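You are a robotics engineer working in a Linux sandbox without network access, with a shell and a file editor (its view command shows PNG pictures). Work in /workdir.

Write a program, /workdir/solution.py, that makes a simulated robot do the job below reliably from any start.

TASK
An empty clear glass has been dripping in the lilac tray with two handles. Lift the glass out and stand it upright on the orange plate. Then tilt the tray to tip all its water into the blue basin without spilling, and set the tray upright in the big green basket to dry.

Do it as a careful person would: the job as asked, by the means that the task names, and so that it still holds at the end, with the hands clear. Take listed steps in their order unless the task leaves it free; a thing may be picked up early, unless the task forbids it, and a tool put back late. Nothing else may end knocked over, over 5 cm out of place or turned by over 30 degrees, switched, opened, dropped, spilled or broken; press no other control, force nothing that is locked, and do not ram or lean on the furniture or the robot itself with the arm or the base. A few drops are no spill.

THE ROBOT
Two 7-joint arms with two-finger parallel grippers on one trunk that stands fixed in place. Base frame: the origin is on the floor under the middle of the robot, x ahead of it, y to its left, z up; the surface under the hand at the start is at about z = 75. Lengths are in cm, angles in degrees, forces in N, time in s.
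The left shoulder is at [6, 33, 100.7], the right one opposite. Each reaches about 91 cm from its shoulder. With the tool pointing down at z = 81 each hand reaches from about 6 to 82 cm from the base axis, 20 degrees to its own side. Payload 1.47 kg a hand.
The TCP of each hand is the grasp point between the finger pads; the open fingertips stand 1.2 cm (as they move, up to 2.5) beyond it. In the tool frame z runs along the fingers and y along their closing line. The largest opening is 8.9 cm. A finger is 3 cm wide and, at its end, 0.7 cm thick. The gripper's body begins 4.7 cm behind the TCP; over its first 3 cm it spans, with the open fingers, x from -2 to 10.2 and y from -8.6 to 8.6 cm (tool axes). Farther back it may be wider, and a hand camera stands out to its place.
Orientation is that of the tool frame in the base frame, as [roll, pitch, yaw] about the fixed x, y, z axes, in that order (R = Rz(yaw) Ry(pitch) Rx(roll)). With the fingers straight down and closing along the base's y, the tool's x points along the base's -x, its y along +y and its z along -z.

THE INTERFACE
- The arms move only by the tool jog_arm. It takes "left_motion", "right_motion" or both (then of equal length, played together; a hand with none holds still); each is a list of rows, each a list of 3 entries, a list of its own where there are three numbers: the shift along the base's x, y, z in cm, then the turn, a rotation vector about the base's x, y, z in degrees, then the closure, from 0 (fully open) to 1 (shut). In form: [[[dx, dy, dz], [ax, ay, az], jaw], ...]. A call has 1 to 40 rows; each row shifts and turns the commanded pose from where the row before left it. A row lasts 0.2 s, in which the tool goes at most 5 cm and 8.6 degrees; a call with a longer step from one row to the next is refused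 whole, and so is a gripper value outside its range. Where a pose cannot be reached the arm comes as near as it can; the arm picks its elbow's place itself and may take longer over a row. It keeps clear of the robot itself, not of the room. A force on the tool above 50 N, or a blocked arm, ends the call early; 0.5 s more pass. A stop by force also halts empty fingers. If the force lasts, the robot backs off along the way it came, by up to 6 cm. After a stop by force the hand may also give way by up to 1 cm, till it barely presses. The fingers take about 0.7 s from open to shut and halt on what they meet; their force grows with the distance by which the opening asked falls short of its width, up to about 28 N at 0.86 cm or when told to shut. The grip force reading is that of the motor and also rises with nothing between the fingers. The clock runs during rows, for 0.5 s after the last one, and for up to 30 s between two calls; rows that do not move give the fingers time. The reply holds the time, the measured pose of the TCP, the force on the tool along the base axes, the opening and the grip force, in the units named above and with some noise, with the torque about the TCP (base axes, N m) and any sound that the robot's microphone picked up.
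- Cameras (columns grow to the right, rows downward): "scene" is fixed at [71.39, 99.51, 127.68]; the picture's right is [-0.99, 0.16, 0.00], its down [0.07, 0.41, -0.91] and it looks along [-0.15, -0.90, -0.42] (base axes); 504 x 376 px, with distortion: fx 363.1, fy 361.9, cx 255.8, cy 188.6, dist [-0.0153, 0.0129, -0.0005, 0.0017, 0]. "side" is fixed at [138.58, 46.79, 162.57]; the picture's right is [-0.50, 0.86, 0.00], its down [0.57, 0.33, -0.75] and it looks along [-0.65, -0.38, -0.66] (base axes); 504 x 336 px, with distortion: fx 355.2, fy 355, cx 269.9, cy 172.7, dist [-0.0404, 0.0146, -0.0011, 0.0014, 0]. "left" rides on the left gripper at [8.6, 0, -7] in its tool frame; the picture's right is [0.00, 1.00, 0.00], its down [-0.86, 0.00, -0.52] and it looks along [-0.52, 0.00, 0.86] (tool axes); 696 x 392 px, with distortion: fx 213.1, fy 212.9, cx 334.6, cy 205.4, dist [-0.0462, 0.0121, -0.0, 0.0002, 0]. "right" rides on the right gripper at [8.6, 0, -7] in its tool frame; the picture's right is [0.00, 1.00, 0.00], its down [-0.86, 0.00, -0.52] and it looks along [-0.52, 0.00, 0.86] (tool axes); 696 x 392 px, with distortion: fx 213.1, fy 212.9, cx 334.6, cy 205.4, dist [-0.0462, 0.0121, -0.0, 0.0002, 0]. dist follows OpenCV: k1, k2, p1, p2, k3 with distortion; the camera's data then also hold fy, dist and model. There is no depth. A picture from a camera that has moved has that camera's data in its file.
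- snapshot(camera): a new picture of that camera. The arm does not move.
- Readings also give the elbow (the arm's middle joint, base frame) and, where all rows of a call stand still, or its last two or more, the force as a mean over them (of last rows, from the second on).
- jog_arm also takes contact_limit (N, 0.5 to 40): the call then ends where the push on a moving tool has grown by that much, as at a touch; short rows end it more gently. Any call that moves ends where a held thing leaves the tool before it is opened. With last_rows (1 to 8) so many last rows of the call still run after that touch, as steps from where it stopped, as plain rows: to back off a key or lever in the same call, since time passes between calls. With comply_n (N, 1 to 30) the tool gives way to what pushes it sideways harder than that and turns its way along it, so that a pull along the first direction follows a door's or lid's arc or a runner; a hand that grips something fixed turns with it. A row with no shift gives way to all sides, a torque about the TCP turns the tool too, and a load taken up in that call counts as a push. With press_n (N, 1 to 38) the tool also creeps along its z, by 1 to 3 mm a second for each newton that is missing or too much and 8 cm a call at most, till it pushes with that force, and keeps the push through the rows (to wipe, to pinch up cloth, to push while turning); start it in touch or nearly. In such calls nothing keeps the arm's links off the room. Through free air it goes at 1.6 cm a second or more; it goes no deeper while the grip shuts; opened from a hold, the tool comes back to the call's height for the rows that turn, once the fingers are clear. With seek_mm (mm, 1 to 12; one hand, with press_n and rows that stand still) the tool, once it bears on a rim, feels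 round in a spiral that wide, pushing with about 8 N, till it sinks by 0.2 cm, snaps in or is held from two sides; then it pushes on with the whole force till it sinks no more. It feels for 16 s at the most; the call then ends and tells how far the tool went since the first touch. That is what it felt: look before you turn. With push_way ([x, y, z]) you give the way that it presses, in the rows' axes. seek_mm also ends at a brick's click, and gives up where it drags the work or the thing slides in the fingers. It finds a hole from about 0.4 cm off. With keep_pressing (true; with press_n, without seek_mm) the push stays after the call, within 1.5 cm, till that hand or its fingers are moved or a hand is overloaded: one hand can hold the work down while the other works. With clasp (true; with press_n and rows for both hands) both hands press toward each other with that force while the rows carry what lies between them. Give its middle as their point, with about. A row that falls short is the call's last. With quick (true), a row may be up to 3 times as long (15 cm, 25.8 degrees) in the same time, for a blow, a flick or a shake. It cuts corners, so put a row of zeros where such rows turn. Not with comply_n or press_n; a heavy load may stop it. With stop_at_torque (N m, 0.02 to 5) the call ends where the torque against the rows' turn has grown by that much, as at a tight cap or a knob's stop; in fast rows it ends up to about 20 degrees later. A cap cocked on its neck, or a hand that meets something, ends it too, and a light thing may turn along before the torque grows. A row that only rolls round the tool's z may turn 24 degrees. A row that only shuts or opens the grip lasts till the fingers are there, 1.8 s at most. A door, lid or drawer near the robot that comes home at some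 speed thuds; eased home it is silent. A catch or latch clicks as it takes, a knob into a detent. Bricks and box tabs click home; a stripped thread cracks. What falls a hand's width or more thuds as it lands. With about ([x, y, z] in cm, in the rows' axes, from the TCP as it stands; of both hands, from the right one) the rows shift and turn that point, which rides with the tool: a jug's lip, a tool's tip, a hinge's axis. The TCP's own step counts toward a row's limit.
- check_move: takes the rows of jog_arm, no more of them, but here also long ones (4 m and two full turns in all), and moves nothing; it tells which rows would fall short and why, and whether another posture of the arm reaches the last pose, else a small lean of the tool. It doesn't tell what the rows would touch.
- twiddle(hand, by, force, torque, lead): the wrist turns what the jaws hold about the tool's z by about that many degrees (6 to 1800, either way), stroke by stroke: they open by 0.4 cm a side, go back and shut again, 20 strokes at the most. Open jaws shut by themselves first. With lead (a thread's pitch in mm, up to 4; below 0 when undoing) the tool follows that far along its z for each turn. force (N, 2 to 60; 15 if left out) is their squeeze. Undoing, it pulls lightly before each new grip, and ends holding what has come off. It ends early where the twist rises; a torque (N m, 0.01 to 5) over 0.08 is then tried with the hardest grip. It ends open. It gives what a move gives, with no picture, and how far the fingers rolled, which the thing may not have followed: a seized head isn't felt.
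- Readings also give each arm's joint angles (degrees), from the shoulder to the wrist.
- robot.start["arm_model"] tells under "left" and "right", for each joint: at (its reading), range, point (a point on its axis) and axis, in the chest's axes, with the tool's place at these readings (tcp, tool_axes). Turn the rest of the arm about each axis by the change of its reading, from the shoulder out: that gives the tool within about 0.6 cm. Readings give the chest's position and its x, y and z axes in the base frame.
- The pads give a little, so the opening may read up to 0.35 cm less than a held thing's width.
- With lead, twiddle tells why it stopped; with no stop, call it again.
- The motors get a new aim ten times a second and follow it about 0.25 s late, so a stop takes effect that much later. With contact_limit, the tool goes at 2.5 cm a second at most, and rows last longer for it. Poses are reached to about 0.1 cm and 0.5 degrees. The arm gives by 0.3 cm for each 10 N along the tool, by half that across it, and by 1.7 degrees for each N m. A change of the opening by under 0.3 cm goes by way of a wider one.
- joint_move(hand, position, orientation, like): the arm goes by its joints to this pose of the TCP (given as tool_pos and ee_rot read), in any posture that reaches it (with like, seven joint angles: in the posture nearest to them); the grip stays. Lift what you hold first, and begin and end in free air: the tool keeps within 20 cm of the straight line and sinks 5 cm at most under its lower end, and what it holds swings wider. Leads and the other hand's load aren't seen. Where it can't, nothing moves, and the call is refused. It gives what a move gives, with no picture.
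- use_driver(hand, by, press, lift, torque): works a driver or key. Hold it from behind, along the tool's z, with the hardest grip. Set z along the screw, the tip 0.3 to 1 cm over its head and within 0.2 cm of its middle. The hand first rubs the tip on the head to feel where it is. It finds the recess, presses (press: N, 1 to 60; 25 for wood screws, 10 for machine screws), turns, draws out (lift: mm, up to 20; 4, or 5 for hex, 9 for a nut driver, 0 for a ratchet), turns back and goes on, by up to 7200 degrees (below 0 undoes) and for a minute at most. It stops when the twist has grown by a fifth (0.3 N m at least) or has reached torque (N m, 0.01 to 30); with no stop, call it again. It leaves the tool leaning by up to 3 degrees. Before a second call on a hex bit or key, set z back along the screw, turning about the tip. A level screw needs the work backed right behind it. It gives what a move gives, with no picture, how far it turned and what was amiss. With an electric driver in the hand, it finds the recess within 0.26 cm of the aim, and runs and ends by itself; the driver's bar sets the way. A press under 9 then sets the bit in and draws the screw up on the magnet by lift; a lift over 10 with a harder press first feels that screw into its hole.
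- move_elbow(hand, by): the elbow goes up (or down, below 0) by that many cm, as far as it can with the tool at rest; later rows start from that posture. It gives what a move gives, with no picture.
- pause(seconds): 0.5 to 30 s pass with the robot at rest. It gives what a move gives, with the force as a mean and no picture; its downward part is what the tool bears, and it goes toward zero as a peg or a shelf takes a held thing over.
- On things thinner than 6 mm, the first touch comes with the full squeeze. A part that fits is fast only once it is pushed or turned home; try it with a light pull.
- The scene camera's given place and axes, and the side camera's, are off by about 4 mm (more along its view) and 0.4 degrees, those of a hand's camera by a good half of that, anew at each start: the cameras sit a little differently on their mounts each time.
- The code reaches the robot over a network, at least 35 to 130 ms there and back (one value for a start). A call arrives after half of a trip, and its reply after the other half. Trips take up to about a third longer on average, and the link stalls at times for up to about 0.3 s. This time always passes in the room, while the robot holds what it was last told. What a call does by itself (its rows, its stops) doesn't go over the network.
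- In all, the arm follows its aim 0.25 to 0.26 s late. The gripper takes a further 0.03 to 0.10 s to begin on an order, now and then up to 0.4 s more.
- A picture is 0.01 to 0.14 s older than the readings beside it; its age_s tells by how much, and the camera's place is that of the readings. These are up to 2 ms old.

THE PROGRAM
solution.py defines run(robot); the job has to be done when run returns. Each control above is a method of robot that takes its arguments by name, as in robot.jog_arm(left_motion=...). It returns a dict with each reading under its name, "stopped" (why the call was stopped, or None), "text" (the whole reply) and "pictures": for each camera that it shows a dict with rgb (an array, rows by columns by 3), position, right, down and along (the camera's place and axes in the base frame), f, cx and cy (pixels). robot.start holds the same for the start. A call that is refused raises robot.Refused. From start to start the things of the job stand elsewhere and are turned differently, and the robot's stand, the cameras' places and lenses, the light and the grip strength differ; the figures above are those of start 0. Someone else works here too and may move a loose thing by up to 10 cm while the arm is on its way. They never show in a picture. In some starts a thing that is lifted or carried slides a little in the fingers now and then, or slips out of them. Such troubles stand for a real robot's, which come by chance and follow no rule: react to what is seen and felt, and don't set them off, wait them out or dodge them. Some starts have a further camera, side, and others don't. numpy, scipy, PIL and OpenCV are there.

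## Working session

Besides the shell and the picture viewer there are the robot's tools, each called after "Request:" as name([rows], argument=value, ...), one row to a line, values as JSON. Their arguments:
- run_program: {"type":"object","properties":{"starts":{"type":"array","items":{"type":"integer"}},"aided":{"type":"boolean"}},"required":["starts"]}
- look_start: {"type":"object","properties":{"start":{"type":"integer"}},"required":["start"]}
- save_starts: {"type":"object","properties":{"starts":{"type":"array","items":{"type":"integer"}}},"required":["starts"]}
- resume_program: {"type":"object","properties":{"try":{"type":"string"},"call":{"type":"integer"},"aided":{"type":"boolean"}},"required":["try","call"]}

Start 0 reads:
t: 0.0
left_tool_pos: [34.97, 17.62, 117.54]
left_ee_rot: [179.9, -0.1, -180.0]
left_ft_force: [1.0, -0.5, 1.0]
left_moment: [0.03, 0.01, 0.03]
left_grip_width: 8.89
left_finger_force: 0.1
left_joint angles: [54.4, -26.5, -17.9, 106.0, -8.0, 99.5, -143.0]
left_elbow: [2.35, 41.09, 129.38]
right_tool_pos: [35.69, -16.1, 117.19]
right_ee_rot: [180.0, 0.0, 180.0]
right_ft_force: [-0.2, -0.4, 0.3]
right_moment: [-0.01, 0.04, -0.02]
right_grip_width: 8.86
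right_finger_force: 0.0
right_joint angles: [66.4, -26.0, -25.4, 104.9, -11.0, 98.8, -138.3]
right_elbow: [4.51, -41.86, 129.07]
chest position: [-0.0, 0.01, 100.71]
chest axes: [[1.0, -0.0002, 0.0], [0.0002, 1.0, 0.0], [0.0, 0.0, 1.0]]
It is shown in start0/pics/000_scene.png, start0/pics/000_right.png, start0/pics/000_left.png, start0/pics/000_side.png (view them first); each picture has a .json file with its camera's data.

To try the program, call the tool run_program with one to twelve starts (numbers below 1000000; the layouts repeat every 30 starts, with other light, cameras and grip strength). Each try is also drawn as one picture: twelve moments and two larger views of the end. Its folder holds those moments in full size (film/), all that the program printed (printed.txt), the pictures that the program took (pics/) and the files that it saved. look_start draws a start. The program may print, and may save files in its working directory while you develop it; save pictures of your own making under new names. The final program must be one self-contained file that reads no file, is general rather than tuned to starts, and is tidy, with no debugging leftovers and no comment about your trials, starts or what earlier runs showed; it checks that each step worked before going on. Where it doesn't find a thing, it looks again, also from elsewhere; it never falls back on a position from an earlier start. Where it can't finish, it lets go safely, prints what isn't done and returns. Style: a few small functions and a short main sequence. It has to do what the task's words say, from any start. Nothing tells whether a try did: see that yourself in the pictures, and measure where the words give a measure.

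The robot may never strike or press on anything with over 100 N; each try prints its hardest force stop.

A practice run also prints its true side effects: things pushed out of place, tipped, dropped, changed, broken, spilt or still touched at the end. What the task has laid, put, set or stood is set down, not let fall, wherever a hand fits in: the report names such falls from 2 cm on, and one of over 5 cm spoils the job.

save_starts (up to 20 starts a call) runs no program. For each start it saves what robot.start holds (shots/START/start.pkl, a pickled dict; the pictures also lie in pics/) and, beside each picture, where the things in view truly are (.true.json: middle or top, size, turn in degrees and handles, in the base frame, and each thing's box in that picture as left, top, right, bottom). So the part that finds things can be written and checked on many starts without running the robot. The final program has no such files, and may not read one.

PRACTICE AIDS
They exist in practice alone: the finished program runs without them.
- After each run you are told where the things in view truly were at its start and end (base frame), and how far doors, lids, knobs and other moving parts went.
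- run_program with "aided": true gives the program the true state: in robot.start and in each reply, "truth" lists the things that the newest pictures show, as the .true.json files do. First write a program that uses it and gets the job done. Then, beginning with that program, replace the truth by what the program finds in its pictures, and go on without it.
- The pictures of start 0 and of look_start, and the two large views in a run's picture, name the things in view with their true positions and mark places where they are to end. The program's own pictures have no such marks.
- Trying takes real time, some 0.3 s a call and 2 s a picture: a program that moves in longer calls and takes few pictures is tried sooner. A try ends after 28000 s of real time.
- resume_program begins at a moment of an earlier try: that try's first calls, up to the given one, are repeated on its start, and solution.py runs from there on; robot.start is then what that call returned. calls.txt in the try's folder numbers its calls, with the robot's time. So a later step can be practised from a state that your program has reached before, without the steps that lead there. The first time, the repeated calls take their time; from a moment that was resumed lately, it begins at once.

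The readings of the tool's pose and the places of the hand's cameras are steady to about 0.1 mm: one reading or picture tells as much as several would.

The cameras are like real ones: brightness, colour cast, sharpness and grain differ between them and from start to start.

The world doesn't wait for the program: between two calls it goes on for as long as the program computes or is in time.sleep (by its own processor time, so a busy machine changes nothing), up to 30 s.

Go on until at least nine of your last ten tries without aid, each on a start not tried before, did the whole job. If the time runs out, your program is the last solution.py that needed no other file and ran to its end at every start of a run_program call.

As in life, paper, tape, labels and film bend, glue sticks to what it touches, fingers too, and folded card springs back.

```bash
cd /workdir; ls -laR . | head -50; for f in start0/pics/*.json; do echo $f; cat $f; echo; done; nproc; free -g; python3 -c "import cv2, scipy, numpy; print(cv2.__version__, scipy.__version__, numpy.__version__)"; pip list 2>/dev/null
```

```text
.:
total 16
drwxr-xr-x  4 agent agent 4096 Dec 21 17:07 .
drwxr-xr-x 22 root  root  4096 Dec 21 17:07 ..
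drwxr-xr-x  2 agent agent 4096 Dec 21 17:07 pics
drwxr-xr-x  3 agent agent 4096 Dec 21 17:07 start0

./pics:
total 8
drwxr-xr-x 2 agent agent 4096 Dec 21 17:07 .
drwxr-xr-x 4 agent agent 4096 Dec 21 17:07 ..

./start0:
total 12
drwxr-xr-x 3 agent agent 4096 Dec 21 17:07 .
drwxr-xr-x 4 agent agent 4096 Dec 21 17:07 ..
drwxr-xr-x 2 agent agent 4096 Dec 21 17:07 pics

./start0/pics:
total 1312
drwxr-xr-x 2 agent agent   4096 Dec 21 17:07 .
drwxr-xr-x 3 agent agent   4096 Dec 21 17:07 ..
-rw-r--r-- 1 agent agent    268 Jan  1  1970 000_left.json
-rw-r--r-- 1 agent agent 361263 Jan  1  1970 000_left.png
-rw-r--r-- 1 agent agent    270 Jan  1  1970 000_right.json
-rw-r--r-- 1 agent agent 372800 Jan  1  1970 000_right.png
-rw-r--r-- 1 agent agent    272 Jan  1  1970 000_scene.json
-rw-r--r-- 1 agent agent 285666 Jan  1  1970 000_scene.png
-rw-r--r-- 1 agent agent    274 Jan  1  1970 000_side.json
-rw-r--r-- 1 agent agent 287227 Jan  1  1970 000_side.png
start0/pics/000_left.json
{"position": [26.41, 17.6, 124.59], "right": [0.0004, 1.0, 0.0036], "down": [0.8577, -0.0022, 0.5141], "along": [0.5141, 0.0029, -0.8577], "f": 213.1, "cx": 334.6, "cy": 205.4, "fy": 212.9, "dist": [-0.0462, 0.0121, -0.0, 0.0002, 0], "model": "radial", "age_s": 0.121}
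start0/pics/000_right.json
{"position": [27.24, -16.11, 124.21], "right": [0.0005, 1.0, 0.0018], "down": [0.8566, -0.0013, 0.5159], "along": [0.5159, 0.0013, -0.8566], "f": 213.1, "cx": 334.6, "cy": 205.4, "fy": 212.9, "dist": [-0.0462, 0.0121, -0.0, 0.0002, 0], "model": "radial", "age_s": 0.106}
start0/pics/000_scene.json
{"position": [71.39, 99.51, 127.68], "right": [-0.9865, 0.1635, 0.0], "down": [0.068, 0.41, -0.9095], "along": [-0.1488, -0.8973, -0.4156], "f": 363.1, "cx": 255.8, "cy": 188.6, "fy": 361.9, "dist": [-0.0153, 0.0129, -0.0005, 0.0017, 0], "model": "radial", "age_s": 0.092}
start0/pics/000_side.json
{"position": [138.58, 46.79, 162.57], "right": [-0.5039, 0.8638, 0.0], "down": [0.5684, 0.3316, -0.753], "along": [-0.6504, -0.3794, -0.658], "f": 355.2, "cx": 269.9, "cy": 172.7, "fy": 355.0, "dist": [-0.0404, 0.0146, -0.0011, 0.0014, 0], "model": "radial", "age_s": 0.111}
2
               total        used        free      shared  buff/cache   available
Mem:               3           0           3           0           0           3
Swap:              0           0           0
4.12.0 1.16.1 2.3.5
```

View /workdir/start0/pics/000_scene.png

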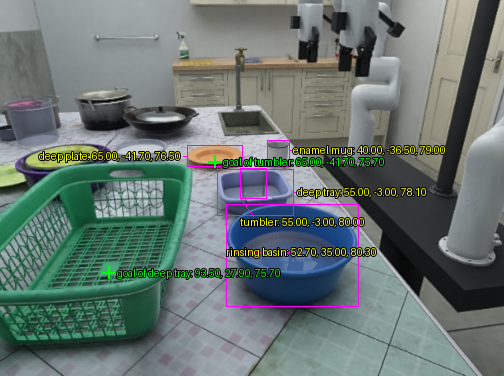

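View /workdir/start0/pics/000_right.png

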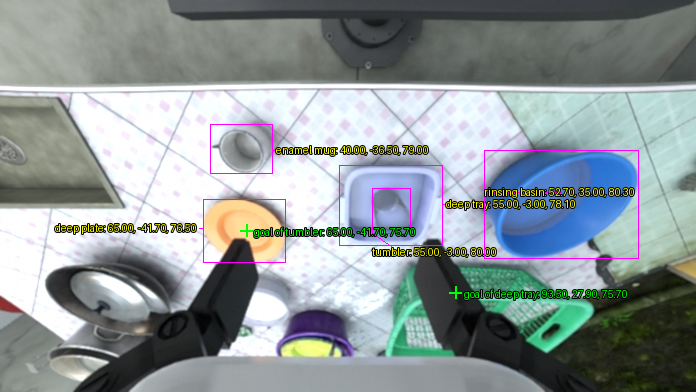

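View /workdir/start0/pics/000_left.png

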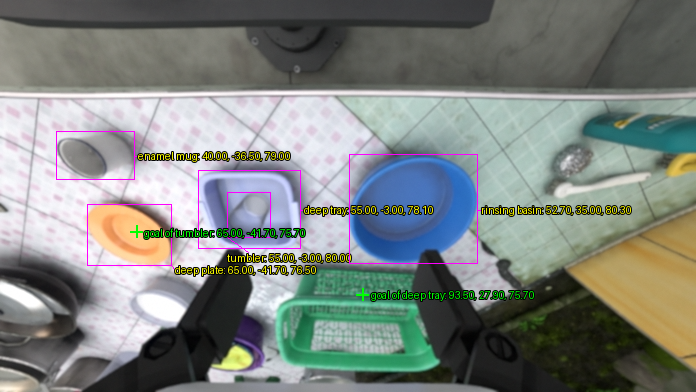

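View /workdir/start0/pics/000_side.png

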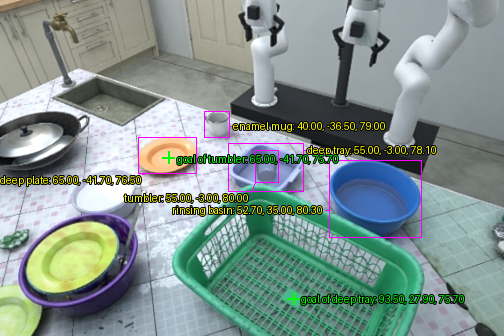

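Request:
save_starts(starts=[0,1,2,3,4,5,6,7,8,9,10,11,12,13,14,15,16,17,18,19])

```text
shots/0: start.pkl, pics/000_scene.true.json, pics/000_right.true.json, pics/000_left.true.json, pics/000_side.true.json
shots/1: start.pkl, pics/000_scene.true.json, pics/000_right.true.json, pics/000_left.true.json, pics/000_side.true.json
shots/2: start.pkl, pics/000_scene.true.json, pics/000_right.true.json, pics/000_left.true.json, pics/000_side.true.json
shots/3: start.pkl, pics/000_scene.true.json, pics/000_right.true.json, pics/000_left.true.json, pics/000_side.true.json
shots/4: start.pkl, pics/000_scene.true.json, pics/000_right.true.json, pics/000_left.true.json, pics/000_side.true.json
shots/5: start.pkl, pics/000_scene.true.json, pics/000_right.true.json, pics/000_left.true.json, pics/000_side.true.json
shots/6: start.pkl, pics/000_scene.true.json, pics/000_right.true.json, pics/000_left.true.json, pics/000_side.true.json
shots/7: start.pkl, pics/000_scene.true.json, pics/000_right.true.json, pics/000_left.true.json, pics/000_side.true.json
shots/8: start.pkl, pics/000_scene.true.json, pics/000_right.true.json, pics/000_left.true.json, pics/000_side.true.json
shots/9: start.pkl, pics/000_scene.true.json, pics/000_right.true.json, pics/000_left.true.json, pics/000_side.true.json
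shots/10: start.pkl, pics/000_scene.true.json, pics/000_right.true.json, pics/000_left.true.json, pics/000_side.true.json
shots/11: start.pkl, pics/000_scene.true.json, pics/000_right.true.json, pics/000_left.true.json, pics/000_side.true.json
shots/12: start.pkl, pics/000_scene.true.json, pics/000_right.true.json, pics/000_left.true.json, pics/000_side.true.json
shots/13: start.pkl, pics/000_scene.true.json, pics/000_right.true.json, pics/000_left.true.json, pics/000_side.true.json
shots/14: start.pkl, pics/000_scene.true.json, pics/000_right.true.json, pics/000_left.true.json, pics/000_side.true.json
shots/15: start.pkl, pics/000_scene.true.json, pics/000_right.true.json, pics/000_left.true.json, pics/000_side.true.json
shots/16: start.pkl, pics/000_scene.true.json, pics/000_right.true.json, pics/000_left.true.json, pics/000_side.true.json
shots/17: start.pkl, pics/000_scene.true.json, pics/000_right.true.json, pics/000_left.true.json, pics/000_side.true.json
shots/18: start.pkl, pics/000_scene.true.json, pics/000_right.true.json, pics/000_left.true.json, pics/000_side.true.json
shots/19: start.pkl, pics/000_scene.true.json, pics/000_right.true.json, pics/000_left.true.json, pics/000_side.true.json
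```

```bash
cd /workdir; ls shots/0 shots/0/pics; cat shots/0/pics/000_scene.true.json; echo; cat shots/0/pics/000_side.true.json; echo; python3 -c "
import pickle, pprint
d=pickle.load(open('shots/0/start.pkl','rb'))
for k,v in d.items():
    if k=='pictures':
        for c,p in v.items(): print(c,{a:(b.shape if a=='rgb' else b) for a,b in p.items()})
    else: print(k); pprint.pprint(v,width=200)
"
```

```text
shots/0:
pics
start.pkl

shots/0/pics:
000_left.json
000_left.png
000_left.true.json
000_right.json
000_right.png
000_right.true.json
000_scene.json
000_scene.png
000_scene.true.json
000_side.json
000_side.png
000_side.true.json
{"time_s": 0.0, "things": [{"name": "tumbler", "centre": [55.0, -3.0, 80.0], "size": [8.0, 7.8, 9.2], "yaw": -90.0, "tilt": 0, "foot_top_z": [75.4, 84.6], "box": [240, 168, 266, 198]}, {"name": "deep plate", "centre": [65.0, -41.7, 76.5], "size": [22.4, 22.4, 3.1], "yaw": -38.0, "tilt": 0, "foot_top_z": [75.0, 78.1], "box": [187, 145, 242, 166]}, {"name": "deep tray", "centre": [55.0, -3.0, 78.1], "size": [22.2, 24.2, 6.2], "yaw": 0.0, "tilt": 0, "foot_top_z": [75.0, 81.1], "box": [217, 169, 293, 215]}, {"name": "rinsing basin", "centre": [52.7, 35.0, 80.3], "size": [28.0, 28.0, 10.6], "yaw": -89.0, "tilt": 0, "foot_top_z": [75.0, 85.6], "box": [226, 204, 358, 306]}, {"name": "basket", "top": [93.5, 27.9, 75.7], "size": [25.0, 39.0], "yaw": 175.0}, {"name": "enamel mug", "centre": [40.0, -36.5, 79.0], "size": [11.8, 8.6, 8.0], "yaw": -90.0, "tilt": 0, "foot_top_z": [75.0, 83.0], "handles": [[40.0, -42.2, 80.1]], "box": [267, 140, 289, 166]}]}
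{"time_s": 0.0, "things": [{"name": "tumbler", "centre": [55.0, -3.0, 80.0], "size": [8.0, 7.8, 9.2], "yaw": -90.0, "tilt": 0, "foot_top_z": [75.4, 84.6], "box": [255, 150, 278, 182]}, {"name": "deep plate", "centre": [65.0, -41.7, 76.5], "size": [22.4, 22.4, 3.1], "yaw": -38.0, "tilt": 0, "foot_top_z": [75.0, 78.1], "box": [138, 137, 196, 173]}, {"name": "deep tray", "centre": [55.0, -3.0, 78.1], "size": [22.2, 24.2, 6.2], "yaw": 0.0, "tilt": 0, "foot_top_z": [75.0, 81.1], "box": [228, 143, 303, 191]}, {"name": "rinsing basin", "centre": [52.7, 35.0, 80.3], "size": [28.0, 28.0, 10.6], "yaw": -89.0, "tilt": 0, "foot_top_z": [75.0, 85.6], "box": [329, 160, 421, 237]}, {"name": "basket", "top": [93.5, 27.9, 75.7], "size": [25.0, 39.0], "yaw": 175.0}, {"name": "enamel mug", "centre": [40.0, -36.5, 79.0], "size": [11.8, 8.6, 8.0], "yaw": -90.0, "tilt": 0, "foot_top_z": [75.0, 83.0], "handles": [[40.0, -42.2, 80.1]], "box": [204, 111, 229, 137]}]}
stopped
None
text
('t: 0.0\n'
 'left_tool_pos: [34.97, 17.62, 117.54]\n'
 'left_ee_rot: [179.9, -0.1, -180.0]\n'
 'left_ft_force: [1.0, -0.5, 1.0]\n'
 'left_moment: [0.03, 0.01, 0.03]\n'
 'left_grip_width: 8.89\n'
 'left_finger_force: 0.1\n'
 'left_joint angles: [54.4, -26.5, -17.9, 106.0, -8.0, 99.5, -143.0]\n'
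 'left_elbow: [2.35, 41.09, 129.38]\n'
 'right_tool_pos: [35.69, -16.1, 117.19]\n'
 'right_ee_rot: [180.0, 0.0, 180.0]\n'
 'right_ft_force: [-0.2, -0.4, 0.3]\n'
 'right_moment: [-0.01, 0.04, -0.02]\n'
 'right_grip_width: 8.86\n'
 'right_finger_force: 0.0\n'
 'right_joint angles: [66.4, -26.0, -25.4, 104.9, -11.0, 98.8, -138.3]\n'
 'right_elbow: [4.51, -41.86, 129.07]\n'
 'chest position: [-0.0, 0.01, 100.71]\n'
 'chest axes: [[1.0, -0.0002, 0.0], [0.0002, 1.0, 0.0], [0.0, 0.0, 1.0]]')
t
0.0
left_tool_pos
[34.97, 17.62, 117.54]
left_ee_rot
[179.9, -0.1, -180.0]
left_ft_force
[1.0, -0.5, 1.0]
left_moment
[0.03, 0.01, 0.03]
left_grip_width
8.89
left_finger_force
0.1
left_joint angles
[54.4, -26.5, -17.9, 106.0, -8.0, 99.5, -143.0]
left_elbow
[2.35, 41.09, 129.38]
right_tool_pos
[35.69, -16.1, 117.19]
right_ee_rot
[180.0, 0.0, 180.0]
right_ft_force
[-0.2, -0.4, 0.3]
right_moment
[-0.01, 0.04, -0.02]
right_grip_width
8.86
right_finger_force
0.0
right_joint angles
[66.4, -26.0, -25.4, 104.9, -11.0, 98.8, -138.3]
right_elbow
[4.51, -41.86, 129.07]
chest position
[-0.0, 0.01, 100.71]
chest axes
[[1.0, -0.0002, 0.0], [0.0002, 1.0, 0.0], [0.0, 0.0, 1.0]]
scene {'position': array([ 71.39,  99.51, 127.68]), 'right': array([-0.9865,  0.1635,  0.    ]), 'down': array([ 0.068 ,  0.41  , -0.9095]), 'along': array([-0.1488, -0.8973, -0.4156]), 'f': 363.1, 'cx': 255.8, 'cy': 188.6, 'fy': 361.9, 'dist': array([-0.0153,  0.0129, -0.0005,  0.0017,  0.    ]), 'model': 'radial', 'age_s': 0.092, 'rgb': (376, 504, 3)}
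right {'position': array([ 27.24, -16.11, 124.21]), 'right': array([5.0e-04, 1.0e+00, 1.8e-03]), 'down': array([ 0.8566, -0.0013,  0.5159]), 'along': array([ 0.5159,  0.0013, -0.8566]), 'f': 213.1, 'cx': 334.6, 'cy': 205.4, 'fy': 212.9, 'dist': array([-0.0462,  0.0121, -0.    ,  0.0002,  0.    ]), 'model': 'radial', 'age_s': 0.106, 'rgb': (392, 696, 3)}
left {'position': array([ 26.41,  17.6 , 124.59]), 'right': array([4.0e-04, 1.0e+00, 3.6e-03]), 'down': array([ 0.8577, -0.0022,  0.5141]), 'along': array([ 0.5141,  0.0029, -0.8577]), 'f': 213.1, 'cx': 334.6, 'cy': 205.4, 'fy': 212.9, 'dist': array([-0.0462,  0.0121, -0.    ,  0.0002,  0.    ]), 'model': 'radial', 'age_s': 0.121, 'rgb': (392, 696, 3)}
side {'position': array([138.58,  46.79, 162.57]), 'right': array([-0.5039,  0.8638,  0.    ]), 'down': array([ 0.5684,  0.3316, -0.753 ]), 'along': array([-0.6504, -0.3794, -0.658 ]), 'f': 355.2, 'cx': 269.9, 'cy': 172.7, 'fy': 355.0, 'dist': array([-0.0404,  0.0146, -0.0011,  0.0014,  0.    ]), 'model': 'radial', 'age_s': 0.111, 'rgb': (336, 504, 3)}
arm_model
{'left': {'at': [54.42, -26.49, -17.86, 106.0, -7.98, 99.45, -142.97],
          'axis': [[0.0, 0.0, -1.0], [0.8133, 0.5818, 0.0], [0.2595, -0.3628, -0.895], [0.6144, 0.7771, -0.1368], [-0.7878, 0.5944, -0.1615], [0.6023, 0.7983, 0.0002], [0.0021, -0.0018, 1.0]],
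          'point': [[6.0, 33.0, 0.0], [6.0, 33.0, 0.0], [-1.6, 43.63, 26.22], [2.31, 40.93, 28.45], [28.95, 22.17, 41.56], [28.95, 22.17, 41.56], [34.99, 17.61, 31.84]],
          'range': [[-175.0, 175.0], [-116.0, 118.0], [-175.0, 175.0], [-3.0, 181.0], [-175.0, 175.0], [-95.0, 178.0], [-175.0, 175.0]],
          'slides': [False, False, False, False, False, False, False],
          'tcp': [34.96, 17.64, 16.86],
          'tool_axes': [[-1.0, 0.0001, 0.0021], [0.0001, 1.0, 0.0018], [-0.0021, 0.0018, -1.0]]},
 'right': {'at': [66.43, -26.01, -25.35, 104.86, -10.95, 98.77, -138.32],
           'axis': [[0.0, 0.0, 1.0], [-0.9165, 0.3999, 0.0], [-0.1754, -0.4019, 0.8987], [-0.6743, 0.7142, 0.1878], [0.7383, 0.657, 0.1526], [-0.6648, 0.747, 0.0], [0.0001, 0.0001, -1.0]],
           'point': [[6.0, -33.0, 0.0], [6.0, -33.0, 0.0], [0.86, -44.78, 26.33], [4.63, -41.77, 28.41], [30.03, -21.14, 41.16], [30.03, -21.14, 41.16], [35.7, -16.08, 31.46]],
           'range': [[-175.0, 175.0], [-116.0, 118.0], [-175.0, 175.0], [-3.0, 181.0], [-175.0, 175.0], [-95.0, 178.0], [-175.0, 175.0]],
           'slides': [False, False, False, False, False, False, False],
           'tcp': [35.71, -16.08, 16.48],
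           'tool_axes': [[-1.0, 0.0002, -0.0001], [0.0002, 1.0, 0.0001], [0.0001, 0.0001, -1.0]]}}
```

Request:
save_starts(starts=[20,21,22,23,24,25,26,27,28,29,30,31,32,33,34,35,36,37,38,39])

```text
shots/20: start.pkl, pics/000_scene.true.json, pics/000_right.true.json, pics/000_left.true.json, pics/000_side.true.json
shots/21: start.pkl, pics/000_scene.true.json, pics/000_right.true.json, pics/000_left.true.json, pics/000_side.true.json
shots/22: start.pkl, pics/000_scene.true.json, pics/000_right.true.json, pics/000_left.true.json, pics/000_side.true.json
shots/23: start.pkl, pics/000_scene.true.json, pics/000_right.true.json, pics/000_left.true.json, pics/000_side.true.json
shots/24: start.pkl, pics/000_scene.true.json, pics/000_right.true.json, pics/000_left.true.json, pics/000_side.true.json
shots/25: start.pkl, pics/000_scene.true.json, pics/000_right.true.json, pics/000_left.true.json, pics/000_side.true.json
shots/26: start.pkl, pics/000_scene.true.json, pics/000_right.true.json, pics/000_left.true.json, pics/000_side.true.json
shots/27: start.pkl, pics/000_scene.true.json, pics/000_right.true.json, pics/000_left.true.json, pics/000_side.true.json
shots/28: start.pkl, pics/000_scene.true.json, pics/000_right.true.json, pics/000_left.true.json, pics/000_side.true.json
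shots/29: start.pkl, pics/000_scene.true.json, pics/000_right.true.json, pics/000_left.true.json, pics/000_side.true.json
shots/30: start.pkl, pics/000_scene.true.json, pics/000_right.true.json, pics/000_left.true.json, pics/000_side.true.json
shots/31: start.pkl, pics/000_scene.true.json, pics/000_right.true.json, pics/000_left.true.json, pics/000_side.true.json
shots/32: start.pkl, pics/000_scene.true.json, pics/000_right.true.json, pics/000_left.true.json, pics/000_side.true.json
shots/33: start.pkl, pics/000_scene.true.json, pics/000_right.true.json, pics/000_left.true.json, pics/000_side.true.json
shots/34: start.pkl, pics/000_scene.true.json, pics/000_right.true.json, pics/000_left.true.json, pics/000_side.true.json
shots/35: start.pkl, pics/000_scene.true.json, pics/000_right.true.json, pics/000_left.true.json, pics/000_side.true.json
shots/36: start.pkl, pics/000_scene.true.json, pics/000_right.true.json, pics/000_left.true.json, pics/000_side.true.json
shots/37: start.pkl, pics/000_scene.true.json, pics/000_right.true.json, pics/000_left.true.json, pics/000_side.true.json
shots/38: start.pkl, pics/000_scene.true.json, pics/000_right.true.json, pics/000_left.true.json, pics/000_side.true.json
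shots/39: start.pkl, pics/000_scene.true.json, pics/000_right.true.json, pics/000_left.true.json, pics/000_side.true.json
```

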